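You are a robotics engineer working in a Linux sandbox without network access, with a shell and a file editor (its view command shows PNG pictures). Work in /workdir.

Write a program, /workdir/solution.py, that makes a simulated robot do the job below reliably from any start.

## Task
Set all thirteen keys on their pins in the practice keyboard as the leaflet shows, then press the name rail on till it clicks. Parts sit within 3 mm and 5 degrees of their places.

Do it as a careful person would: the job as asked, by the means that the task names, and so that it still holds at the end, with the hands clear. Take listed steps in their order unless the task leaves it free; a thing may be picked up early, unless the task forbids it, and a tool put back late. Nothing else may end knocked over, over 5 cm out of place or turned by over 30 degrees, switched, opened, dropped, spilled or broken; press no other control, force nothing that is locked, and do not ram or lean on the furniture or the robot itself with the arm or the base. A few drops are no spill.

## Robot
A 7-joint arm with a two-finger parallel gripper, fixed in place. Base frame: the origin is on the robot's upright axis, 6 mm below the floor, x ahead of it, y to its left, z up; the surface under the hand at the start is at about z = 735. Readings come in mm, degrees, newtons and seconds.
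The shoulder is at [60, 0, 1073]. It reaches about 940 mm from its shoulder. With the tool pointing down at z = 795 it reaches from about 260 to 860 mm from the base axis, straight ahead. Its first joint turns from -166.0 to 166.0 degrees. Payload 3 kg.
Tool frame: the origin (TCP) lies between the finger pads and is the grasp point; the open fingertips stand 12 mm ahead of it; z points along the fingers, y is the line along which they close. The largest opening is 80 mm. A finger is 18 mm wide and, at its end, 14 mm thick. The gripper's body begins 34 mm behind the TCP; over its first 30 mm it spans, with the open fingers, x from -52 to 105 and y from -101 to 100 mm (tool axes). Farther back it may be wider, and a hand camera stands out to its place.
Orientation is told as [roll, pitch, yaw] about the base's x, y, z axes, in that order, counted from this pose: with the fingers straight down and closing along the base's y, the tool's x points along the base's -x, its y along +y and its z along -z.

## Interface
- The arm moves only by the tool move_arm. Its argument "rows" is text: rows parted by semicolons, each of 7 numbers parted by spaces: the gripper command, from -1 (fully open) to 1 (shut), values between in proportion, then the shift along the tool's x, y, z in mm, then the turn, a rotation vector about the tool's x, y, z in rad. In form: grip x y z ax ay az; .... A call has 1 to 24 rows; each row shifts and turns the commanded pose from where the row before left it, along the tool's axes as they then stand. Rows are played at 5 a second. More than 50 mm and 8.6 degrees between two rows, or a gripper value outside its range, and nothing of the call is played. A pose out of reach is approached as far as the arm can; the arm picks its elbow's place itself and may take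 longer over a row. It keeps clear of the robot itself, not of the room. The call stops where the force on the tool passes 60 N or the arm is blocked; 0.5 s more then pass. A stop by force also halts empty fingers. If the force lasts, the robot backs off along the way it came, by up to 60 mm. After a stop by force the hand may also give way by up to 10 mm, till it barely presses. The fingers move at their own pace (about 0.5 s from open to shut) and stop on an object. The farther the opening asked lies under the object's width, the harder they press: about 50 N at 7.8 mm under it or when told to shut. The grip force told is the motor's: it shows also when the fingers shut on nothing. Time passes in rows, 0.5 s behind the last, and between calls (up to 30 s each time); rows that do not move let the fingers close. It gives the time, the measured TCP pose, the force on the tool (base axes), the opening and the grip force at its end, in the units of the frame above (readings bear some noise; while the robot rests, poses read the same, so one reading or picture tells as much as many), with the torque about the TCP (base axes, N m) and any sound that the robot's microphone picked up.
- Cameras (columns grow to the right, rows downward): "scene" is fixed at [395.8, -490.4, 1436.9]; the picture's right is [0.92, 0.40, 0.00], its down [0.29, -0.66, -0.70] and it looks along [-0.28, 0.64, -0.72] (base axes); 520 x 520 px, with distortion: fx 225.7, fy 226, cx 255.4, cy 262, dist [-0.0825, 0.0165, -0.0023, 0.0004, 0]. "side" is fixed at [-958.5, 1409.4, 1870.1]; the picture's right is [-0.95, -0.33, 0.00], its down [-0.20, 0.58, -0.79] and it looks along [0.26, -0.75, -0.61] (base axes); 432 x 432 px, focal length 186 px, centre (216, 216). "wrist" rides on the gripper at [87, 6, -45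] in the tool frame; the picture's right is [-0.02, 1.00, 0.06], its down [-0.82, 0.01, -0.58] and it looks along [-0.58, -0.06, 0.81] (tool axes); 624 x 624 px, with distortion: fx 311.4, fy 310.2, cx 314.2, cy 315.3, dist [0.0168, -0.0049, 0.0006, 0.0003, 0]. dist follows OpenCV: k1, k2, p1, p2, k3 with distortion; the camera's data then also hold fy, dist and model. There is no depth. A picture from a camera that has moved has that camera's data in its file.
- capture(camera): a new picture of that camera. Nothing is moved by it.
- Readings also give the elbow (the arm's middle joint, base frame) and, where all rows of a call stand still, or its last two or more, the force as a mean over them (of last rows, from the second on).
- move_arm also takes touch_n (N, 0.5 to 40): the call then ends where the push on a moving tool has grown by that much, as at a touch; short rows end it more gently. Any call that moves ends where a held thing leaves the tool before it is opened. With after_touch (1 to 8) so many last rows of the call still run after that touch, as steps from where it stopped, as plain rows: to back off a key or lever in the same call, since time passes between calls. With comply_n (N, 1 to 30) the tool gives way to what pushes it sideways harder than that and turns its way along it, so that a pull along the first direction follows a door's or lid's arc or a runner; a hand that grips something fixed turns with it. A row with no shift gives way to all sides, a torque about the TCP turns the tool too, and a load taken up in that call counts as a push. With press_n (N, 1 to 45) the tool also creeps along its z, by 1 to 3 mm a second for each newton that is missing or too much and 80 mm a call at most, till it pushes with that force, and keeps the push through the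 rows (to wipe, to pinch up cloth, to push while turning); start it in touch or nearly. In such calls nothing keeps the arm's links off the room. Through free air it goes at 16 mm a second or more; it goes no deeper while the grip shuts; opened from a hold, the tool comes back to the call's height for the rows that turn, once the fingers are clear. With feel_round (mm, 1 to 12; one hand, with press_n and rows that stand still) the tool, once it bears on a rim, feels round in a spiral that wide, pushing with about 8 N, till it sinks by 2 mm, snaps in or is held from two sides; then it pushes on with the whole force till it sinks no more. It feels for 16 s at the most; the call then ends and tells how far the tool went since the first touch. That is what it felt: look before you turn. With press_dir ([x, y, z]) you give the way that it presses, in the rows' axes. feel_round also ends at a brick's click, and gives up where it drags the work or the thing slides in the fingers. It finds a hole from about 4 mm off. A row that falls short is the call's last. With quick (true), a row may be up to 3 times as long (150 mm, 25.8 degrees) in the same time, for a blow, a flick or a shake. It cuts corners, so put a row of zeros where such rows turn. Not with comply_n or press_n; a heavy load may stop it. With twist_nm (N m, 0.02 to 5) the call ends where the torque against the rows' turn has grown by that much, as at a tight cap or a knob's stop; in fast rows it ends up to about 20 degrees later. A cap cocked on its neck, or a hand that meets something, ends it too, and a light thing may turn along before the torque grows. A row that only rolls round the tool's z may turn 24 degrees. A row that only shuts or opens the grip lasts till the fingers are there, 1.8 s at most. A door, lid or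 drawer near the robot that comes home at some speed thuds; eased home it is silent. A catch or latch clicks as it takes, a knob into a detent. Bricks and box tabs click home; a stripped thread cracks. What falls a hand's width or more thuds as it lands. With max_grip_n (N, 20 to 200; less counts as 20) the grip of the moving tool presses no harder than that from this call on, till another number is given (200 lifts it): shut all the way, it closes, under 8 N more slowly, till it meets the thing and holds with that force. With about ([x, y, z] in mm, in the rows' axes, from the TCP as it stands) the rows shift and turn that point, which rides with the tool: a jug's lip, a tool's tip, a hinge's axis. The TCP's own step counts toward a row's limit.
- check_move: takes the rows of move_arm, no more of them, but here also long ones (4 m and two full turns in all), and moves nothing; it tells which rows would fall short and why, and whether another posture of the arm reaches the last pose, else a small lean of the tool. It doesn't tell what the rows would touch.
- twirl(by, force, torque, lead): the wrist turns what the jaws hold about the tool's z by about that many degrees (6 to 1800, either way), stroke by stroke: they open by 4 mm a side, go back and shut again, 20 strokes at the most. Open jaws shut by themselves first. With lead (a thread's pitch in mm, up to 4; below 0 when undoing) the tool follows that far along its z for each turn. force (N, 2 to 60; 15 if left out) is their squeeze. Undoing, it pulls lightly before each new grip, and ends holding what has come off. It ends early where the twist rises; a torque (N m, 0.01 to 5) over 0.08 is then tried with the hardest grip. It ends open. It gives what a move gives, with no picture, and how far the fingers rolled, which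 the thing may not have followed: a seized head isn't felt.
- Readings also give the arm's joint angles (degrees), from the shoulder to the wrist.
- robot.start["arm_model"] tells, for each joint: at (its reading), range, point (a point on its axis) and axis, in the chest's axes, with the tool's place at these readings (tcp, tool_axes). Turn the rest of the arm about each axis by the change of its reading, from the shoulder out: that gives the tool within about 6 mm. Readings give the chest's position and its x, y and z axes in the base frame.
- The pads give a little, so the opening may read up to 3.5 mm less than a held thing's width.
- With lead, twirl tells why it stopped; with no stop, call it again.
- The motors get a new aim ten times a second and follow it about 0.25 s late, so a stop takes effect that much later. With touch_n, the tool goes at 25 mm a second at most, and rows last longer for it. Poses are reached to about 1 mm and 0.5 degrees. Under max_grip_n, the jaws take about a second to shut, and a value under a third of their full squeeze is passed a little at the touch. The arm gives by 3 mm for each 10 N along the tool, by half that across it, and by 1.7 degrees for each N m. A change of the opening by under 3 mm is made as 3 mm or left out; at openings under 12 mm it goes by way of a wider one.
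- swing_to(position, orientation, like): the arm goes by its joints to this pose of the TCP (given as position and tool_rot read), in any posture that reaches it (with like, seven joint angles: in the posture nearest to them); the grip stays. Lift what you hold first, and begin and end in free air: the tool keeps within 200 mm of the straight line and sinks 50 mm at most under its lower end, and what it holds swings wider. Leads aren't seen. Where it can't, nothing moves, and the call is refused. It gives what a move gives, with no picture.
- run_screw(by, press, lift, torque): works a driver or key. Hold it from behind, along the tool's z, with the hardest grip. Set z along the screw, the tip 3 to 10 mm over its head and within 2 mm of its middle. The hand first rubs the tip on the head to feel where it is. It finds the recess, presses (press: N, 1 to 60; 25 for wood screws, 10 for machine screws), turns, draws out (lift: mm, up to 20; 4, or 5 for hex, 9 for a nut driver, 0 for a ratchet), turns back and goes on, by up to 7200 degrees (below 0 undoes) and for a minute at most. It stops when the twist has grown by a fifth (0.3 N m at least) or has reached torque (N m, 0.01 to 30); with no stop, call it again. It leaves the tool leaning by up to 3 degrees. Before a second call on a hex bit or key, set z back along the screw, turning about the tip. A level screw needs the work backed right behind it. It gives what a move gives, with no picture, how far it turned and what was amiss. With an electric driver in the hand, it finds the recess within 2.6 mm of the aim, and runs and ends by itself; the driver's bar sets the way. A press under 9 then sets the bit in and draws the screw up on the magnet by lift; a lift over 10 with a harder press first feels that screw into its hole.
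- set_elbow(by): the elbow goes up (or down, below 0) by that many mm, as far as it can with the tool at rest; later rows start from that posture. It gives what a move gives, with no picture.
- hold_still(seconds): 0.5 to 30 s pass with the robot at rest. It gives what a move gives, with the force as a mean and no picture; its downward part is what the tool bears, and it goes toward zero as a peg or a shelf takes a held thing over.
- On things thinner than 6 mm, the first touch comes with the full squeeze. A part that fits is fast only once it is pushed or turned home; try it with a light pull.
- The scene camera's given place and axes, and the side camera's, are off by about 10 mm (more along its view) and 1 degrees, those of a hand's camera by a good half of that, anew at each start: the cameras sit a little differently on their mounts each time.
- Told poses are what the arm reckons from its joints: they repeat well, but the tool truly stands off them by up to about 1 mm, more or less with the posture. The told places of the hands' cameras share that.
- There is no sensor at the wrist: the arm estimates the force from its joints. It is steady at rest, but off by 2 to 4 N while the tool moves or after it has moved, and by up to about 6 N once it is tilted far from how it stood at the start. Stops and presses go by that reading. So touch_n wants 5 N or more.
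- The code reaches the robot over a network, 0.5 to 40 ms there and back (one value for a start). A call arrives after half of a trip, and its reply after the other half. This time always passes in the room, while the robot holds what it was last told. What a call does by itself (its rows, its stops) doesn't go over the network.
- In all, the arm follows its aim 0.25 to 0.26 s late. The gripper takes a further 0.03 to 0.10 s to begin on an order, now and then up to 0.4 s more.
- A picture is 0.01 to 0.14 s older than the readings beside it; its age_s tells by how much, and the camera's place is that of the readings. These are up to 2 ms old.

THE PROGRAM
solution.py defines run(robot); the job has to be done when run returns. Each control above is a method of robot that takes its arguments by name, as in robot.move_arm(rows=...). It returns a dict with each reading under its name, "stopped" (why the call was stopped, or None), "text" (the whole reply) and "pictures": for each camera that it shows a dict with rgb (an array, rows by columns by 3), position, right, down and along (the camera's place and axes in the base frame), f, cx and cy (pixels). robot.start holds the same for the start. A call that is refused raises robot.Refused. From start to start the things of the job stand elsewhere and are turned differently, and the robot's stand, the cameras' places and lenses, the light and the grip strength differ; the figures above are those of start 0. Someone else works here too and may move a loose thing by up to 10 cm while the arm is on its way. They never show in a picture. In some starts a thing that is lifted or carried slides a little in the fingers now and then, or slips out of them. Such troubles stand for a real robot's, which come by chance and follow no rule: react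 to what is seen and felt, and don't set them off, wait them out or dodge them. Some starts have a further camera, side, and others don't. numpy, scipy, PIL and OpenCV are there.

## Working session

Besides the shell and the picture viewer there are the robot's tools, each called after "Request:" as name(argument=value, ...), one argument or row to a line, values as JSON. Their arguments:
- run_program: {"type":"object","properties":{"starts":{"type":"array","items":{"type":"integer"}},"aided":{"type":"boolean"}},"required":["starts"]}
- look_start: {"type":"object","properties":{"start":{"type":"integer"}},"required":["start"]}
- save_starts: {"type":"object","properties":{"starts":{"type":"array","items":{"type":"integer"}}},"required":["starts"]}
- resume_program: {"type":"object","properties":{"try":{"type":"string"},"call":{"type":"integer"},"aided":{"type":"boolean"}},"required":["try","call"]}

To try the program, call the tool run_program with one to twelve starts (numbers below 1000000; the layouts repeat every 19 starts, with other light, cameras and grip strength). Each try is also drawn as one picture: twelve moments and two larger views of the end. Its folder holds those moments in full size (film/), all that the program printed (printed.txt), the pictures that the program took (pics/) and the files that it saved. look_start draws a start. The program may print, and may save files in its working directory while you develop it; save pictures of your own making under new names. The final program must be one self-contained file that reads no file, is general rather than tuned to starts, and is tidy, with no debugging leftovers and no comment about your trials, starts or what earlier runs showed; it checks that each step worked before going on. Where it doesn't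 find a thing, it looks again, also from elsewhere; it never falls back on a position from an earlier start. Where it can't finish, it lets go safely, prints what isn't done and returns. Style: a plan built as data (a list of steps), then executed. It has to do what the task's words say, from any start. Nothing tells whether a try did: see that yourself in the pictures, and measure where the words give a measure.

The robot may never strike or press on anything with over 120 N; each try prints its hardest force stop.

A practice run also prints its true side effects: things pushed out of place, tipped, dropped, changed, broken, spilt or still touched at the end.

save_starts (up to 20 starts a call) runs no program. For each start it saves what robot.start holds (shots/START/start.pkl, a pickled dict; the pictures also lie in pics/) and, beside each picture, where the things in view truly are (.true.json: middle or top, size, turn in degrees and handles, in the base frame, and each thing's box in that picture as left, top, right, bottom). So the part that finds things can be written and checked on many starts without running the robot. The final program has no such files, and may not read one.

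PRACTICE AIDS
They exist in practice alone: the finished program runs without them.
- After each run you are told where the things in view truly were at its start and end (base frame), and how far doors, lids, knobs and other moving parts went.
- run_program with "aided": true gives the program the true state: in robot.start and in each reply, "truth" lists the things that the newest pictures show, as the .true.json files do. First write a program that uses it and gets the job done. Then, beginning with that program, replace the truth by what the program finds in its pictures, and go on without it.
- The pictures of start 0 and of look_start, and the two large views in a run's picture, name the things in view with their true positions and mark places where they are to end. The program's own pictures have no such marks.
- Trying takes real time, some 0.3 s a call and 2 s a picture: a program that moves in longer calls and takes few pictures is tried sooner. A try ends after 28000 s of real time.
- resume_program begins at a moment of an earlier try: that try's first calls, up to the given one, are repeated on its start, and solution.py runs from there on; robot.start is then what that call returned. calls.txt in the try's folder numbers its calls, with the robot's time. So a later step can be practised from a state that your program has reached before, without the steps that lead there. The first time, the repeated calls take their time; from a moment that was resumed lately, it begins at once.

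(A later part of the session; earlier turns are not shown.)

```bash
cd /workdir && cat src/a_geo.py src/b_kit.py src/c_view.py src/d_fit.py
```

```text
"""Assembles the practice keyboard: thirteen keys on their pins, then the name rail.

Every thing is a model made of boxes, which is fitted to the edges in the wrist
camera's pictures. Lengths are in mm, angles in degrees, poses are 4x4 matrices.
"""
import collections
import functools
import itertools
import re

import cv2
import numpy as np
from scipy.optimize import least_squares, linear_sum_assignment
from scipy.spatial.transform import Rotation

UP = np.array([0.0, 0.0, 1.0])


# ---------------------------------------------------------------- poses

def pose(axes=np.eye(3), place=(0, 0, 0)):
    T = np.eye(4)
    T[:3, :3], T[:3, 3] = axes, place
    return T


def shift(x=0.0, y=0.0, z=0.0):
    return pose(place=(x, y, z))


def turn(x=0.0, y=0.0, z=0.0):
    """The pose turned by this rotation vector."""
    return pose(cv2.Rodrigues(np.radians([x, y, z]))[0])


def twist(v):
    return shift(*v[:3]) @ turn(*v[3:6])


def twist_of(T):
    return np.r_[T[:3, 3], Rotation.from_matrix(T[:3, :3]).as_rotvec(degrees=True)]


def inverse(T):
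    return pose(T[:3, :3].T, -T[:3, 3] @ T[:3, :3])


def apply(T, points):
    return np.asarray(points) @ T[:3, :3].T + T[:3, 3]


def unit(v):
    return v / (np.linalg.norm(v, axis=-1, keepdims=True) + 1e-12)


def heading(v):
    return float(np.degrees(np.arctan2(v[1], v[0])))


def wrap(angle):
    return (angle + 180.0) % 360.0 - 180.0


def angle_between(a, b):
    return float(np.degrees(np.arccos(np.clip(unit(a) @ unit(b), -1, 1))))


def raised(T, height):
    return shift(z=height) @ T


def spaced(low, high, step):
    """The middles of equal pieces, none longer than step, of a span."""
    count = max(1, int(np.ceil((high - low) / step)))
    return low + (np.arange(count) + 0.5) * (high - low) / count


def lattice(*axes):
    return np.stack(np.meshgrid(*axes, indexing="ij"), -1).reshape(-1, len(axes))


# ---------------------------------------------------------------- shapes

class Shape:
    """Painted boxes (paint, x0, x1, y0, y1, z0, z1) with level discs (paint, x, y, z, radius)."""

    def __init__(self, boxes, discs=(), scale=1.0):
        self.paints = [box[0] for box in boxes]
        spans = scale * np.array([box[1:] for box in boxes], float).reshape(-1, 3, 2)
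        self.low, self.high = spans.min(2), spans.max(2)
        self.discs = [(paint, scale * np.array(at), scale * r) for paint, *at, r in discs]
        self.corners = np.concatenate([lattice(*span) for span in spans])
        self.least, self.most = self.low.min(0), self.high.max(0)
        self.size = self.most - self.least
        self._edges = {}

    def paint_at(self, points):
        """A number for the paint of the box round each point, -1 in the air."""
        inside = ((points[:, None] > self.low) & (points[:, None] < self.high)).all(2)
        numbers = np.array([self.paints.index(paint) for paint in self.paints])
        return np.where(inside.any(1), numbers[inside.argmax(1)], -1)

    def edges(self, step):
        """Points along all that shows as an edge: places, directions and the edge's number."""
        if step not in self._edges:
            runs = [run for box, paint in enumerate(self.paints) if paint != "peg"
                    for run in self._box_edges(box, step)]
            for _, middle, radius in self.discs:
                a = spaced(0, 2 * np.pi, min(step / radius / 2, 0.8))
                out = np.c_[np.cos(a), np.sin(a), 0 * a]
                runs.append((middle + radius * out, np.cross(UP, out)))
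            places, ways = (np.concatenate(column) for column in zip(*runs))
            numbers = np.repeat(np.arange(len(runs)), [len(run[0]) for run in runs])
            self._edges[step] = places, ways, numbers
        return self._edges[step]

    def _box_edges(self, box, step):
        low, high = self.low[box], self.high[box]
        for axis, i, j in itertools.product(range(3), (0, 1), (0, 1)):
            way, u, v = np.roll(np.eye(3), -axis, 0)
            along = spaced(low[axis], high[axis], min(step, (high - low)[axis] / 2.9))
            places = np.outer(along, way) + u * (low, high)[i] + v * (low, high)[j]
            around = np.array([self.paint_at(places + 0.05 * (a * u + b * v))
                               for a in (-1, 1) for b in (-1, 1)])
            filled = (around >= 0).sum(0)
            mixed = np.where(around >= 0, around, 99).min(0) != around.max(0)
            on_top = places[:, 2] == high[2]
            shows = (filled % 2 == 1) | ((filled == 2) & mixed & on_top)
            if self.paints[box] == "cap":  # a cap flares towards its foot; the box is its top face
                shows &= on_top
            if (high - low)[axis] > 4 and shows.any():
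                yield places[shows], np.tile(way, (shows.sum(), 1))

    def distance(self, points):
        """How far each point is from the shape, below 0 inside it."""
        out = np.maximum(self.low - points[:, None], points[:, None] - self.high)
        return (np.linalg.norm(np.maximum(out, 0), axis=2) + np.minimum(out.max(2), 0)).min(1)

    def hides(self, eye, points, grown):
        """Which points the shape, grown by so much, hides from the eye."""
        ray = points - eye
        ray = np.where(np.abs(ray) < 1e-6, 1e-6, ray).T[:, None]
        a = (self.low - grown - eye).T[:, :, None] / ray
        b = (self.high + grown - eye).T[:, :, None] / ray
        enters, leaves = np.minimum(a, b).max(0), np.maximum(a, b).min(0)
        return ((enters < leaves) & (enters < 1) & (leaves > 0)).any(0)


class Body:
    """A named shape at a pose."""

    def __init__(self, name, shape, T):
        self.name, self.shape, self.T = name, shape, T

    def at(self, T):
        return Body(self.name, self.shape, T)

    @property
    def place(self):
        return self.T[:3, 3]

    @property
    def corners(self):
        return apply(self.T, self.shape.corners)

    def core(self, count=12):
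        """Points strung through the inside of each box."""
        return apply(self.T, np.linspace(self.shape.low + 5, self.shape.high - 5, count).reshape(-1, 3))

    def distance(self, points):
        return self.shape.distance(apply(inverse(self.T), points))

    def hides(self, eye, points, grown=-0.05):
        back = inverse(self.T)
        return self.shape.hides(apply(back, eye), apply(back, points), grown)


def joined(bodies):
    """One shape for bodies that stand square to each other."""
    boxes, discs = [], []
    for body in bodies:
        spans = np.stack([apply(body.T, body.shape.low), apply(body.T, body.shape.high)], 2)
        boxes += [(paint, *span.ravel()) for paint, span in zip(body.shape.paints, spans)]
        discs += [(paint, *apply(body.T, middle), radius) for paint, middle, radius in body.shape.discs]
    return Shape(boxes, discs)


# ---------------------------------------------------------------- the kit, at a key pitch of 23.5

PITCH = 23.5
NATURALS = ["C", "D", "E", "F", "G", "A", "B", "high C"]
SHARPS = ["C sharp", "D sharp", "F sharp", "G sharp", "A sharp"]
HEAD_X = (np.arange(8) - 3.5) * PITCH
TAIL_X = [-86.82, -58.75, -30.68, -16.89, 10.04, 36.96, 63.89, 82.25]
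TAIL_WIDTH = [13.37] * 3 + [12.23] * 4 + [22.5]
SHARP_X = [-72.78, -44.72, -3.43, 23.5, 50.43]
DOT_ROW_Y, DOT_ROW_Z = -128.5, 32.2
DOT_COLOURS = np.array([(215, 45, 60), (235, 150, 45), (235, 215, 50), (65, 175, 80),
                        (60, 200, 195), (45, 105, 210), (150, 75, 205), (215, 45, 60)], float)
BOARD_THICKNESS = 9.0


def frame_shape(scale):
    boxes = [("case", -115, 115, -138, 138, 0, 12),
             ("case", -115, -95, -138, 138, 12, 55), ("case", 95, 115, -138, 138, 12, 55),
             ("case", -95, 95, -138, -119.3, 12, 32), ("case", -95, 95, 127.3, 138, 12, 55),
             ("felt", -95, 95, -110, -32.2, 12, 23.9), ("floor", -95, 95, -32.2, 105.7, 12, 20.8),
             ("felt", -95, 95, 105.7, 122, 12, 30)]
    for x, y in [(x, -1) for x in TAIL_X] + [(x, 32) for x in SHARP_X]:
        boxes.append(("red", x - 5.05, x + 5.05, y - 5.05, y + 5.05, 20.8, 29.5))
    boxes += [("peg", x - 4, x + 4, 40, 48, 55, 70) for x in (-105, 105)]
    return Shape(boxes, [("dot", x, DOT_ROW_Y, DOT_ROW_Z, 7.03) for x in HEAD_X], scale)


def natural_shape(number, scale):
    middle = TAIL_X[number] - HEAD_X[number]
    left, right = middle - TAIL_WIDTH[number] / 2, middle + TAIL_WIDTH[number] / 2
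    boxes = [("ivory", -11.25, 11.25, -120, -70, -11, 11), ("ivory", left, right, -70, 28, -11, 11),
             ("wood", left, right, 28, 120, -11, 11)]
    return Shape(boxes, [("dot", 0, -103.9, 11.2, 8.8), ("lead", middle, 108, 11.2, 3.9)], scale)


def sharp_shape(scale):
    boxes = [("brown", -6, 6, -94, 94, -17, 5), ("cap", -5.25, 5.25, -90, -0.3, 5, 16.9)]
    return Shape(boxes, [("lead", 0, 82, 5.2, 3.9)], scale)


def part_shapes(scale):
    """All parts have their length along y and their top towards z; the rail's name faces x."""
    shapes = {name: natural_shape(number, scale) for number, name in enumerate(NATURALS)}
    shapes["sharp"] = sharp_shape(scale)
    shapes["rail"] = Shape([("mahogany", -11, 11, -115, 115, -14, 14)], scale=scale)
    return shapes


def seat_of(place, scale):
    """The pose in the frame of the part that belongs at this place."""
    if place in NATURALS:
        return shift(*scale * np.array([HEAD_X[NATURALS.index(place)], 4, 41]))
    if place in SHARPS:
        return shift(*scale * np.array([SHARP_X[SHARPS.index(place)], 30, 47]))
    return shift(0, 44 * scale, 69 * scale) @ turn(z=-90)


# ---------------------------------------------------------------- the hand

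FINGERTIP = 12.0
POINTING_DOWN = turn(y=180)


@functools.lru_cache(None)
def hand_shape(opening, camera=None):
    """What of the hand blocks the camera's view; given the camera's place, all that can bump."""
    boxes = [("palm", -12, 12, -104, 104, -60, -34)]
    for side in (-1, 1):
        for half, inner, outer, near, far in ((9, 0, 14.5, -5, FINGERTIP), (9.5, 7, 19, -10, -5),
                                              (10, 10, 23, -15, -10), (11, 11, 27, -34, -15)):
            boxes.append(("finger", -half, half, side * (opening / 2 + inner),
                          side * (opening / 2 + outer), near, far))
    if camera:
        x, y, z = camera
        boxes += [("palm", -25, 25, -104, 104, -50, -32), ("palm", -34, 34, -105, 105, -125, -50),
                  ("camera", 34, x + 24, y - 33, y + 33, -125, max(z + 10, -32)),
                  ("plug", -55, -34, -27, 27, -125, -56), ("wrist", -55, 55, -55, 55, -290, -125)]
    return Shape(boxes)


# ---------------------------------------------------------------- pictures

def read_image(image, pixels):
    """The image's values at pixel places, given in an array of any shape."""
    flat = pixels.reshape(-1, 2).astype(np.float32)
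    rows = np.resize(flat, (len(flat) // 256 + 1, 256, 2))
    values = cv2.remap(image, rows, None, cv2.INTER_LINEAR, borderMode=cv2.BORDER_REPLICATE)
    return values.reshape(-1, 3)[:len(flat)].reshape(*pixels.shape[:-1], 3)


class Mount:
    """How a camera truly sits against its told pose."""

    def __init__(self):
        self.error = np.eye(4)


class View:
    """A picture with its camera. covers are the bodies at the hand that block the view."""

    def __init__(self, picture, mount, tool=None, covers=()):
        axes = np.c_[picture["right"], picture["down"], picture["along"]]
        self.told = pose(Rotation.from_matrix(axes).as_matrix(), picture["position"])
        self.mount, self.tool, self.covers = mount, tool, list(covers)
        self.focal = np.array([picture["f"], picture.get("fy", picture["f"])], float)
        self.centre = np.array([picture["cx"], picture["cy"]], float) - 0.5
        self.lens = np.array(picture.get("dist", np.zeros(5)), float)
        self.image = np.asarray(picture["rgb"], np.float32)

    @property
    def T(self):
        return self.told @ self.mount.error

    @property
    def eye(self):
        return self.T[:3, 3]

    def project(self, points):
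        local = apply(inverse(self.T), points)
        depth = np.maximum(local[..., 2], 1e-3)
        x, y = np.clip(local[..., 0] / depth, -2, 2), np.clip(local[..., 1] / depth, -2, 2)
        k1, k2, p1, p2, k3 = self.lens[:5]
        r = np.minimum(x * x + y * y, 4)
        gain = 1 + r * (k1 + r * (k2 + r * k3))
        bent = np.stack([x * gain + 2 * p1 * x * y + p2 * (r + 2 * x * x),
                         y * gain + 2 * p2 * x * y + p1 * (r + 2 * y * y)], -1)
        return bent * self.focal + self.centre

    def rays(self, pixels):
        bent = (np.reshape(pixels, (-1, 1, 2)) - self.centre) / self.focal
        flat = cv2.undistortPoints(bent, np.eye(3), self.lens)[:, 0]
        return unit(np.c_[flat, np.ones(len(flat))]) @ self.T[:3, :3].T

    def frames(self, pixels, border=4):
        return ((pixels > border) & (pixels < np.array(self.image.shape[1::-1]) - 1 - border)).all(-1)

    def sees(self, points, bodies=()):
        """Which points lie in the picture, hidden neither by the hand nor by these bodies."""
        seen, eye = self.frames(self.project(points)), self.eye
        for body in self.covers:
            seen[seen] = ~body.hides(eye, points[seen], grown=1.5)
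        for body in bodies:
            seen[seen] = ~body.hides(eye, points[seen])
        return seen

    def colours(self, points):
        return read_image(self.image, self.project(points))

    def edge_normals(self, places, ways):
        pixels = self.project(places)
        along = unit(self.project(places + 0.5 * ways) - pixels)
        return pixels, along[..., ::-1] * [-1, 1]

    def nearest_edges(self, pixels, normals, reach):
        """For each pixel the way along its normal to a clear edge, and how clear that is (0 to 1)."""
        steps = np.arange(-np.ceil(reach.max()) - 2, np.ceil(reach.max()) + 2.1, 0.5)
        line = pixels[:, None] + steps[:, None] * normals[:, None]
        side = (normals[:, ::-1] * [-1, 1])[:, None]
        profile = sum(read_image(self.image, line + k * side) for k in (-2, -1, 0, 1, 2)) / 5
        slope = profile[:, 4:] + profile[:, 3:-1] - profile[:, 1:-3] - profile[:, :-4]
        slope, steps = np.linalg.norm(slope, axis=2), steps[3:-3]
        before, peak, after = slope[:, :-2], slope[:, 1:-1], slope[:, 2:]
        contrast = peak / (30 + np.linalg.norm(profile[:, 3:-3], axis=2))
        clear = contrast ** 2 / (contrast ** 2 + 0.2 ** 2) * ((peak >= before) & (peak > after))
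        near = np.maximum(1 - (steps / (reach[:, None] + 0.5)) ** 2, 0)
        pick = np.arange(len(pixels)), (clear * contrast ** 0.3 * near ** 2).argmax(1)
        fine = 0.25 * (after - before)[pick] / np.maximum((2 * peak - before - after)[pick], 1e-6)
        return steps[pick[1]] + np.clip(fine, -0.25, 0.25), clear[pick] * (near[pick] > 0)


# ---------------------------------------------------------------- fitting bodies to pictures

FREE = (10, 10, 10, 10, 10, 10)


def edge_matches(body, views, others, reach, step):
    """For the body's visible edge points: pixels per unit of its twist, pixels to go, clearness."""
    places, ways, _ = body.shape.edges(step)
    places, ways = apply(body.T, places), ways @ body.T[:3, :3].T
    found = [(np.zeros((0, 6)), np.zeros(0), np.zeros(0))]
    for view in views:
        seen = view.sees(places, [body, *others])
        if seen.any():
            points = places[seen]
            pixels, normals = view.edge_normals(points, ways[seen])
            nudged = view.project(points + 0.1 * body.T[:3, :3].T[:, None])
            gain = 10 * ((nudged - pixels) * normals).sum(2).T
            lever = np.radians(np.cross(apply(inverse(body.T), points), gain))
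            span = np.clip(reach * np.linalg.norm(gain, axis=1), 1.5, 30)
            found.append((np.c_[gain, lever], *view.nearest_edges(pixels, normals, span)))
    return [np.concatenate(column) for column in zip(*found)]


def fit(body, views, others=(), reaches=(4, 3, 2, 1.5, 1), doubt=FREE, step=5):
    """Moves the body onto the pictures' edges; doubt is how unsure its pose is, as a twist.

    Gives the moved body and the share of its visible edges that the pictures confirm.
    """
    first, firmness, share = body.T, 1 / np.square(doubt, dtype=float), 0.0
    for reach in reaches:
        rates, gaps, clear = edge_matches(body, views, others, reach, step)
        if len(gaps) < 12:
            return body, 0.0
        slack = np.maximum(0.4 * reach * np.linalg.norm(rates[:, :3], axis=1), 0.5)
        pull, change = firmness * twist_of(inverse(body.T) @ first), np.zeros(6)
        for _ in range(4):
            weights = 0.3 * clear / (1 + ((gaps - rates @ change) / slack) ** 2) / slack ** 2
            change = np.linalg.solve(rates.T @ (weights[:, None] * rates) + np.diag(firmness),
                                     rates.T @ (weights * gaps) + pull)
        body = body.at(body.T @ twist(change))
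        share = float(np.mean(clear * (np.abs(gaps - rates @ change) < 2 * slack)))
    return body, share


def hues(colours):
    """Colours as two numbers that do not depend on the brightness."""
    logs = np.log(np.asarray(colours, float) + 25)
    return logs @ np.array([[0.707, 0.408], [-0.707, 0.408], [0.0, -0.816]])


def find_frame(view, shape, level, fitted=()):
    """Finds the frame by its row of coloured dots, which lies at about this level.

    fitted are the parts in it, with poses in the frame. Gives the frame, or None.
    """
    dots = np.array([middle for _, middle, _ in shape.discs])
    pitch, grid = dots[1, 0] - dots[0, 0], np.arange(-640, 640, 2.0)
    plane = np.c_[lattice(grid, grid) + view.eye[:2], np.full(len(grid) ** 2, level)]
    pixels = view.project(plane)
    flat = (read_image(view.image, pixels) * view.frames(pixels)[:, None]).reshape(len(grid), -1, 3)
    tint = flat - 0.7 * flat.mean(2, keepdims=True)
    blob = np.linalg.norm(cv2.GaussianBlur(tint, None, 2) - cv2.GaussianBlur(tint, None, 4), axis=2)
    peaks = np.flatnonzero((blob == cv2.dilate(blob, np.ones((7, 7)))) & (blob > 3))
    spots = plane[peaks[np.argsort(-blob.flat[peaks])[:400]]]
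    apart = np.linalg.norm(spots[:, None] - spots, axis=2) / (4 * pitch)
    i, j = np.nonzero((apart > 0.82) & (apart < 1.2))
    if len(i) == 0:
        return None
    strides = np.tile((spots[j] - spots[i]) / 4, (4, 1))
    middles = np.tile(spots[i], (4, 1)) + strides * np.repeat([0.5, 1.5, 2.5, 3.5], len(i))[:, None]
    ring = np.array([[4.5, 0, 0], [-4.5, 0, 0], [0, 4.5, 0], [0, -4.5, 0]])
    rows = middles[:, None] + strides[:, None] * (np.arange(8) - 3.5)[:, None]
    seen, wanted = hues(view.colours(rows[:, :, None] + ring).mean(2)), hues(DOT_COLOURS)
    seen, wanted = (seen - seen.mean(1, keepdims=True)).reshape(-1, 16), (wanted - wanted.mean(0)).ravel()
    likeness = seen @ unit(wanted) / np.hypot(np.linalg.norm(seen, axis=1), 0.3)
    best, best_share = None, 0.42
    for k in np.argsort(-likeness)[:8]:
        if likeness[k] > 0.6 and best_share < 0.55:
            middle = view.eye + (middles[k] - view.eye) * pitch / np.linalg.norm(strides[k])
            T = pose(place=middle) @ turn(z=heading(strides[k])) @ shift(*-dots.mean(0))
            frame, share = fit(Body("frame", shape, T), [view], [part.at(T @ part.T) for part in fitted],
                               (6, 5, 4, 3, 2, 1.5, 1, 1), (10, 10, 10, 1, 1, 5))
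            if share > best_share:
                best, best_share = frame, share
    return best


def solve_mount(views, frames):
    """From the unscaled frame as found in each view: the mount's error, the frame's pose, its
    scale, and by how much each view disagrees."""
    marks = lattice([-80, 80], [-120, 40], [30])
    seen = [apply(inverse(view.T) @ frame.T, marks) for view, frame in zip(views, frames)]

    def misses(x):
        wanted = apply(frames[0].T @ twist(x[6:12]), x[12] * marks)
        return np.array([apply(view.told @ twist(x[:6]), x[12] * points) - wanted
                         for view, points in zip(views, seen)])

    x = least_squares(lambda x: np.r_[misses(x).ravel(), 0.05 * x[:3], 0.5 * x[3:6]],
                      np.r_[np.zeros(12), 1.0], loss="soft_l1", f_scale=0.5).x
    return twist(x[:6]), frames[0].T @ twist(x[6:12]), x[12], np.linalg.norm(misses(x), axis=2).mean(1)
```

```bash
cd /workdir && cat src/g_arm.py src/h_eye.py src/i_scene.py
```

```text
# ---------------------------------------------------------------- the arm

PLAY = np.array([0.8, 0.8, 0.5, 0.3, 0.3, 0.3])  # how far the tool wanders in the slack of the joints


class Setback(Exception):
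    """A step did not go as planned."""


class Arm:
    """Moves the tool by poses in the base frame."""

    def __init__(self, robot):
        self.robot, self.state, self.model = robot, robot.start, robot.start["arm_model"]
        self.chest = np.array(self.state["chest position"], float)
        self.shoulder = self.chest + self.model["point"][0]
        self.aim, self.asked, self.clicked = self.pose, 80.0, False
        self.hub = self.aim[:3, 3]  # a place over the table with room all round

    @property
    def pose(self):
        axes = Rotation.from_euler("xyz", self.state["tool_rot"], degrees=True).as_matrix()
        return pose(axes, self.state["position"]) @ POINTING_DOWN

    @property
    def opening(self):
        return float(self.state["opening"])

    def to_polar(self, T):
        """A pose as bearing, radius and height round the first joint, spin, and two of lean."""
        out = T[:3, 3] - self.shoulder
        axes = (turn(z=-heading(out)) @ T)[:3, :3]
        lean = unit(np.cross(-UP, axes[:, 2])) * angle_between(-UP, axes[:, 2])
        spin = wrap(heading(-turn(*-lean)[:3, :3] @ axes[:, 0]) - 45) + 45
        return np.array([heading(out), np.hypot(*out[:2]), T[2, 3], spin, *lean[:2]])

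    def from_polar(self, polar):
        bearing, radius, height, spin, *lean = polar
        return (shift(*self.shoulder[:2], height) @ turn(z=bearing) @ shift(radius)
                @ turn(*lean) @ turn(z=spin) @ POINTING_DOWN)

    def stretch(self, T):
        """About how far the wrist is from the shoulder at this pose."""
        flange = apply(T, [0, 0, -207]) - self.shoulder
        side = unit(np.cross(UP, flange))
        return float(np.linalg.norm(flange + 88 * unit(np.cross(side, T[:3, 2]))))

    def eased(self, T, spare=0):
        """This pose, moved towards or away from the robot till it is in reach with so much to spare."""
        bearing, radius, *rest = self.to_polar(T)
        radius = max(radius, 130 + 207 * T[:3, 2] @ turn(z=bearing)[:3, 0])
        for _ in range(25):
            T = self.from_polar([bearing, radius, *rest])
            stretch = self.stretch(T)
            excess = stretch - np.clip(stretch, 200 + spare, 713 - spare)
            if abs(excess) < 0.5:
                break
            radius -= excess
        return T

    def _forward(self, joints):
        T, points, axes = pose(place=self.chest), [], []
        for angle, at, point, axis in zip(joints, *(self.model[key] for key in ("at", "point", "axis"))):
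            points.append(apply(T, point))
            axes.append(T[:3, :3] @ axis)
            R = turn(*(angle - at) * np.array(axis))[:3, :3]
            T = T @ pose(R, point - R @ point)
        T = T @ pose(np.transpose(self.model["tool_axes"]), self.model["tcp"])
        return T, np.r_[np.radians(np.cross(axes, T[:3, 3] - points)).T, 4 * np.transpose(axes)]

    def posture(self, T):
        """Joint angles, elbow up and clear of the joints' ends, that reach this pose, or None."""
        bearing, _, _, spin, _, _ = self.to_polar(T)
        if not (195 < self.stretch(T) < 714 and -112 < spin < 203):
            return None
        low, high = np.transpose(self.model["range"]) + np.outer([1, -1], [5, 5, 120, 2, 50, 6, 5])
        joints = np.array([bearing, 20, 0, 120, 0, 40, -spin])
        for count in range(40):
            now, rates = self._forward(joints)
            miss = np.r_[T[:3, 3] - now[:3, 3], 4 * twist_of(T @ inverse(now))[3:]]
            if np.linalg.norm(miss) < 1:
                return joints
            ease = np.array([1, 1, 0.05 if count < 12 else 1, 1, 1, 1, 1])[:, None] * rates.T
            change = ease @ np.linalg.solve(rates @ ease + 0.05 * np.eye(6), miss)
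            joints = np.clip(joints + change * min(1, 25 / np.abs(change).max()), low, high)
        return None

    def reaches(self, *poses):
        return all(self.posture(T) is not None for T in poses)

    def play(self, poses, rest=0, **options):
        """Goes through the poses, one a row. Gives False where the arm stopped before the last."""
        poses = list(poses)
        poses += [poses[-1] if poses else self.aim] * rest
        for first in range(0, len(poses), 24):
            rows = []
            for T in poses[first:first + 24]:
                change = twist_of(inverse(self.aim) @ T)
                row = [1 - self.asked / 40, *change[:3], *np.radians(change[3:])]
                rows.append(" ".join(f"{value:.5f}" for value in row))
                self.aim = T
            self.state = self.robot.move_arm(rows="; ".join(rows), **options)
            self.clicked |= bool(re.search("heard:.*(snap|click)", self.state["text"]))
            if self.state["stopped"] or "out of reach" in self.state["text"]:
                self.aim = self.pose
                return False
        return True

    @staticmethod
    def steps(path, pace):
        """Cuts a path, a pose for each number from 0 to 1, into rows of at most this length."""
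        count = 1
        while True:
            poses = [path(k / count) for k in range(count + 1)]
            changes = np.array([twist_of(inverse(a) @ b) for a, b in zip(poses, poses[1:])])
            excess = max(np.linalg.norm(changes[:, :3], axis=1).max() / pace,
                         np.linalg.norm(changes[:, 3:], axis=1).max() / 8)
            if excess <= 1:
                return poses[1:] if excess > 1e-4 else []
            if count > 400:
                raise Setback("no smooth way to a pose")
            count = max(count + 1, int(count * excess))

    def straight(self, start, goal, pace=40):
        change = twist_of(inverse(start) @ goal)
        return self.steps(lambda share: start @ twist(share * change), pace)

    def crossing(self, start, goal, pace=45):
        """Rows that turn the tool the way that its last joint allows, nearing the hub while it turns."""
        a, b = self.to_polar(start), self.to_polar(goal)

        def path(share):
            polar, place = a + share * (b - a), (start + share * (goal - start))[:2, 3]
            inwards = self.hub[:2] - place
            detour = np.sin(np.pi * share) * min(abs(b[3] - a[3]), 120) / 2
            out = place + detour * inwards / max(np.linalg.norm(inwards), 100) - self.shoulder[:2]
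            polar[:2] = heading(out), np.hypot(*out)
            return self.eased(self.from_polar(polar))

        return self.steps(path, pace)

    def go(self, rows, rest=1):
        """Plays rows through free air, and learns from where the tool comes to rest."""
        if not self.play(rows, rest):
            raise Setback(f"the arm stopped: {self.state['stopped'] or 'out of reach'}")
        miss = twist_of(inverse(self.aim) @ self.pose)
        self.aim = self.aim @ twist(miss - 0.7 * np.clip(miss, -PLAY, PLAY))

    def slide(self, goal, pace=40, rest=1):
        self.go(self.straight(self.aim, goal, pace), rest)

    def travel(self, goal, height, pace=45):
        """Rises to this height, goes over to above the goal and sinks onto it."""
        start, end = (self.eased(raised(T, max(height - T[2, 3], 0))) for T in (self.aim, goal))
        self.go(self.straight(self.aim, start, pace) + self.crossing(start, end, pace))
        self.straighten_elbow()
        self.slide(goal, pace)

    def feel(self, *goals, pace=4, touch=6):
        """Creeps through these poses. Gives False where it touched something before the last."""
        rows = [row for a, b in zip([self.aim, *goals], goals) for row in self.straight(a, b, pace)]
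        return self.play(rows, rest=1, touch_n=touch)

    def ease_off(self):
        """Ends a press gently, and rises."""
        self.play([], rest=10, press_n=2)
        self.aim = self.pose
        self.slide(raised(self.aim, 30), pace=10)

    def set_opening(self, opening):
        self.asked = float(np.clip(opening, 0, 80))
        self.play([], rest=1)

    def straighten_elbow(self):
        """Brings the elbow back up, bit by bit, where it has wandered sideways."""
        now, wanted = np.array(self.state["joint angles"]), self.posture(self.aim)
        if wanted is None or abs(wanted[2] - now[2]) < 10:
            return
        angles = Rotation.from_matrix((self.aim @ POINTING_DOWN)[:3, :3]).as_euler("xyz", degrees=True)
        for like in np.linspace(now, wanted, 2 + int(np.abs(wanted - now).max() / 30))[1:]:
            try:
                self.state = self.robot.swing_to(position=self.aim[:3, 3].tolist(),
                                                 orientation=angles.tolist(), like=like.tolist())
            except self.robot.Refused:
                break
            if self.state["stopped"]:
                self.aim = self.pose
                raise Setback(f"the arm stopped: {self.state['stopped']}")
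        self.go([])


# ---------------------------------------------------------------- the wrist camera

TABLE_GUESS = 735.0
CALIBRATION_VIEWS = [  # the camera's place in the frame, the way it faces, the tool's pitch and roll
    ((0, -175, 230), 90, 0, 0), ((130, -130, 220), 140, 0, 0), ((160, -20, 230), 185, 0, 0),
    ((70, 60, 260), 240, 10, 0), ((0, -50, 260), 90, 30, 0), ((-130, -130, 220), 40, 0, 0),
    ((-130, -30, 250), 0, 10, 0), ((-70, -150, 250), 90, 5, 20), ((70, -150, 250), 90, 5, -20),
    ((0, -250, 190), 90, -18, 0)]


class Eye:
    """Takes pictures with the wrist camera, from where they are wanted."""

    def __init__(self, arm):
        self.arm, self.mount = arm, Mount()
        picture = arm.robot.start["pictures"]["wrist"]
        self.told = inverse(arm.pose) @ View(picture, self.mount).told

    @property
    def on_tool(self):
        return self.told @ self.mount.error

    def shoot(self):
        view = View(self.arm.robot.capture(camera="wrist")["pictures"]["wrist"], self.mount)
        view.tool = view.told @ inverse(self.told)
        view.covers = [Body("hand", hand_shape(self.arm.opening), view.tool)]
        return view

    def tool_pose(self, place, facing, pitch, roll=0.0):
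        """The tool's pose that has the camera at this place, or as near to it as is in easy reach."""
        T = turn(z=facing) @ turn(x=roll) @ turn(y=pitch) @ POINTING_DOWN
        return self.arm.eased(pose(place=place - apply(T, self.on_tool[:3, 3])) @ T, 20)

    def shoot_from(self, T, height):
        self.arm.travel(T, height)
        return self.shoot()

    def look(self, place, target, height):
        """A picture of the target from about this place, with little turning of the hand."""
        spin, options = self.arm.to_polar(self.arm.aim)[3], []
        for facing, pitch in itertools.product(range(0, 360, 15), (0, 12, 24)):
            T = self.tool_pose(place, facing, pitch)
            camera = T @ self.on_tool
            aside = angle_between(camera[:3, :3] @ [0, -0.15, 1], target - camera[:3, 3])
            cost = (max(aside, 10) + 0.3 * pitch + 0.3 * np.linalg.norm(camera[:3, 3] - place)
                    + 0.1 * abs(self.arm.to_polar(T)[3] - spin))
            options.append((cost, T))
        for _, T in sorted(options, key=lambda option: option[0]):
            if self.arm.reaches(T):
                return self.shoot_from(T, height)
        raise Setback("no pose to look from")

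    def search_frame(self, shape, level, fitted=()):
        """Looks down from high up, farther and farther round the robot, till the frame shows."""
        bearing = self.arm.to_polar(self.arm.aim)[0]
        for radius, aside in itertools.product((450, 600), (0, 35, -35, 70, -70, 110, -110)):
            polar = [np.clip(bearing + aside, -130, 130), radius, level + 330, 0, 0, 15]
            view = self.shoot_from(self.arm.from_polar(polar), level + 250)
            frame = find_frame(view, shape, level + DOT_ROW_Z, fitted)
            if frame:
                shrink = (level - view.eye[2]) / (frame.place[2] - view.eye[2])
                place = view.eye + shrink * (frame.place - view.eye)
                return pose(place=place) @ turn(z=heading(frame.T[:, 0]))
        raise Setback("the key frame is not to be seen")

    def calibrate(self):
        """Finds how the camera truly sits from views all round the frame.

        Gives the frame's pose, the kit's scale and the views.
        """
        shape, level = frame_shape(1.0), TABLE_GUESS + BOARD_THICKNESS
        for _ in range(3):
            about, views, frames = self.search_frame(shape, level), [], []
            for place, facing, pitch, roll in CALIBRATION_VIEWS:
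                T = self.tool_pose(apply(about, place), heading(about[:, 0]) + facing, pitch, roll)
                if self.arm.reaches(T):
                    view = self.shoot_from(T, level + 140)
                    frame = find_frame(view, shape, level + DOT_ROW_Z)
                    if frame:
                        views.append(view)
                        frames.append(frame)
            if len(views) >= 6:
                error, T, scale, misses = solve_mount(views, frames)
                if (misses < 1.5).sum() >= max(6, len(views) - 1) and misses[-1] < 3:
                    self.mount.error = error
                    return T, scale, views
        raise Setback("the views of the key frame do not agree")


# ---------------------------------------------------------------- what lies where

SURVEY = [(-130, -230), (-330, -200), (-480, -60), (-340, 20), (-200, -20),
          (200, -20), (340, 20), (480, -60), (330, -200), (130, -230)]
WIDER_SURVEY = [(100, -60), (260, -90), (420, -130), (600, 0), (540, -240), (280, -330), (0, -330),
                (-280, -330), (-540, -240), (-600, 0), (-420, -130), (-260, -90), (-100, -60), (0, 30)]
ON_THE_BOARD = (4, 4, 0.5, 0.1, 0.1, 1.5)


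def levelled(T):
    return pose(place=T[:3, 3]) @ turn(z=heading(T[:, 0]))


class Bench:
    """What the robot knows of the frame, the loose parts and the fitted ones."""

    def __init__(self, eye):
        self.eye = eye
        T, self.scale, views = eye.calibrate()
        self.frame = Body("frame", frame_shape(self.scale), levelled(T))
        self.layout, self.level, self.shapes = self.frame.T, T[2, 3], part_shapes(self.scale)
        self.loose, self.fitted, self.name_costs = [], {}, {}
        eye.arm.hub = apply(T, [0, -30, 0])
        floor = apply(T, self.scale * lattice([-40, 0, 40], [60, 70], [21]))
        self.grey = 1.05 * np.median(np.concatenate(
            [view.colours(floor).mean(1)[view.sees(floor, [self.frame])] for view in views]))

    @property
    def keyboard(self):
        return [self.frame] + [part.at(self.frame.T @ part.T) for part in self.fitted.values()]

    def others(self, part=None):
        return self.keyboard + [other for other in self.loose if other is not part]

    @property
    def ceiling(self):
        return max(body.corners[:, 2].max() for body in self.others())

    def seat(self, place):
        return self.frame.T @ seat_of(place, self.scale)

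    def in_frame(self, part):
        return (np.abs(apply(inverse(self.frame.T), part.core())) < self.frame.shape.most + [0, 0, 99]).all(1).any()

    def missing(self):
        """The kinds of the parts whose whereabouts are not known."""
        known = collections.Counter(kind_of(body.name) for body in self.others())
        return list((collections.Counter(natural=8, sharp=5, rail=1) - known).elements())

    def look(self, x, y, target, height=300):
        """A picture of the target from above this point of the layout."""
        place = apply(self.layout, [x, y, max(height, self.ceiling - self.level + 150)])
        return self.eye.look(place, target, self.ceiling + 90)

    def track_frame(self, view, held=()):
        """Fits the frame anew. Gives False where the view does not show it about where it was."""
        whole = Body("keyboard", joined([self.frame.at(np.eye(4)), *self.fitted.values()]), self.frame.T)
        whole, share = fit(whole, [view], held, (3, 2, 1.5, 1, 0.7, 0.7), ON_THE_BOARD)
        if share > 0.55:
            self.frame = self.frame.at(levelled(whole.T @ shift(z=35)) @ shift(z=-35))
        return share > 0.55

    def find_frame_again(self):
        self.frame = self.frame.at(self.eye.search_frame(self.frame.shape, self.level, self.fitted.values()))
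        x, y, _ = apply(inverse(self.layout), self.frame.place)
        if not self.track_frame(self.look(x, y - 170, self.frame.place, 240)):
            raise Setback("the key frame is not to be made out")

    def track(self, part, views):
        """Fits a loose part anew, or gives False where the views do not show it.

        The part is then forgotten; one that stands in the hand's way only if several views agree.
        """
        level = np.abs(part.T[2, :3])
        doubt = np.r_[4 - 3.3 * level, 0.4 + 2 * level] if len(views) == 1 else FREE
        body = fit(part, views, self.others(part), doubt=doubt)[0]
        if judge(body, views, self.others(part))[0] < SURE:
            if len(views) > 1 or not stands(part):
                self.loose.remove(part)
            return False
        part.T = body.T
        return True

    def take_stock(self, views):
        """Checks the known parts against the views, and looks in them for the missing ones."""
        for part in list(self.loose):
            showing = [view for view in nearest_views(views, part.place)
                       if view.sees(part.core(), self.others(part)).mean() > 0.8]
            if len(showing) > 1 and np.linalg.norm(showing[1].eye - part.place) < 400:
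                self.track(part, showing)
        for blanked in (self.others, list):
            if self.missing():
                sightings = [Sighting(view, blanked()) for view in views]
                found = find_parts(sightings, self.others(), self.shapes, self.missing(), self.level, self.grey)
                self.loose += found
                self.identify(found, views)

    def identify(self, parts, views):
        """Tells which side of the rail is its top, and which natural is which."""
        for part in parts:
            if part.name == "rail" and rail_uprightness(part, views, self.others(part)) < 0:
                part.T = part.T @ turn(y=180)
            if part.name in NATURALS:
                self.name_costs[part] = name_costs(part, views, self.others(part), self.shapes)
        keys = [part for part in self.loose if part.name in NATURALS]
        free = [number for number, name in enumerate(NATURALS) if name not in self.fitted]
        if keys:
            for i, j in zip(*linear_sum_assignment([self.name_costs[key][free] for key in keys])):
                keys[i].name, keys[i].shape = NATURALS[free[j]], self.shapes[NATURALS[free[j]]]

    def survey(self, points):
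        self.take_stock([self.look(x, y, apply(self.layout, [x, 0.4 * y, 0])) for x, y in points])

    def search_round(self, place):
        x, y, _ = apply(inverse(self.layout), place)
        target = apply(self.layout, [x, y, 10])
        self.take_stock([self.look(x + aside, min(y + back, 40), target, 270)
                         for aside, back in ((-130, 40), (-100, -130), (0, -40), (100, -130), (130, 40))])

    def bare_board(self):
        """Gives a function that tells how far points are from anything but the bare board."""
        xs, ys = np.arange(-560, 560, 4.0), np.arange(-320, 240, 4.0)
        grid = lattice(xs, ys, [0])
        points, back = apply(self.layout, grid), inverse(self.layout)
        views = [self.look(x, -130, apply(self.layout, [x, -30, 0]), 330) for x in (-280, 0, 280)]
        seen = np.array([view.sees(points, self.others()) for view in views])
        tints = np.array([cv2.blur(hues(view.colours(points)).reshape(len(xs), -1, 2), (3, 3)) for view in views])
        tints = tints.reshape(len(views), -1, 2)
        board = np.median(tints[seen & (np.abs(grid) < [350, 110, 1]).all(1)], axis=0)
        bare = (seen & (np.linalg.norm(tints - board, axis=2) < 0.11)).any(0).reshape(len(xs), -1)
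        room = 4 * cv2.distanceTransform(np.pad(bare[1:-1, 1:-1], 1).astype(np.uint8), cv2.DIST_L2, 3)

        def room_at(places):
            i, j, _ = np.round((apply(back, places) - grid[0]) / 4).astype(int).T
            return room[np.clip(i, 0, len(xs) - 1), np.clip(j, 0, len(ys) - 1)]

        return room_at
```

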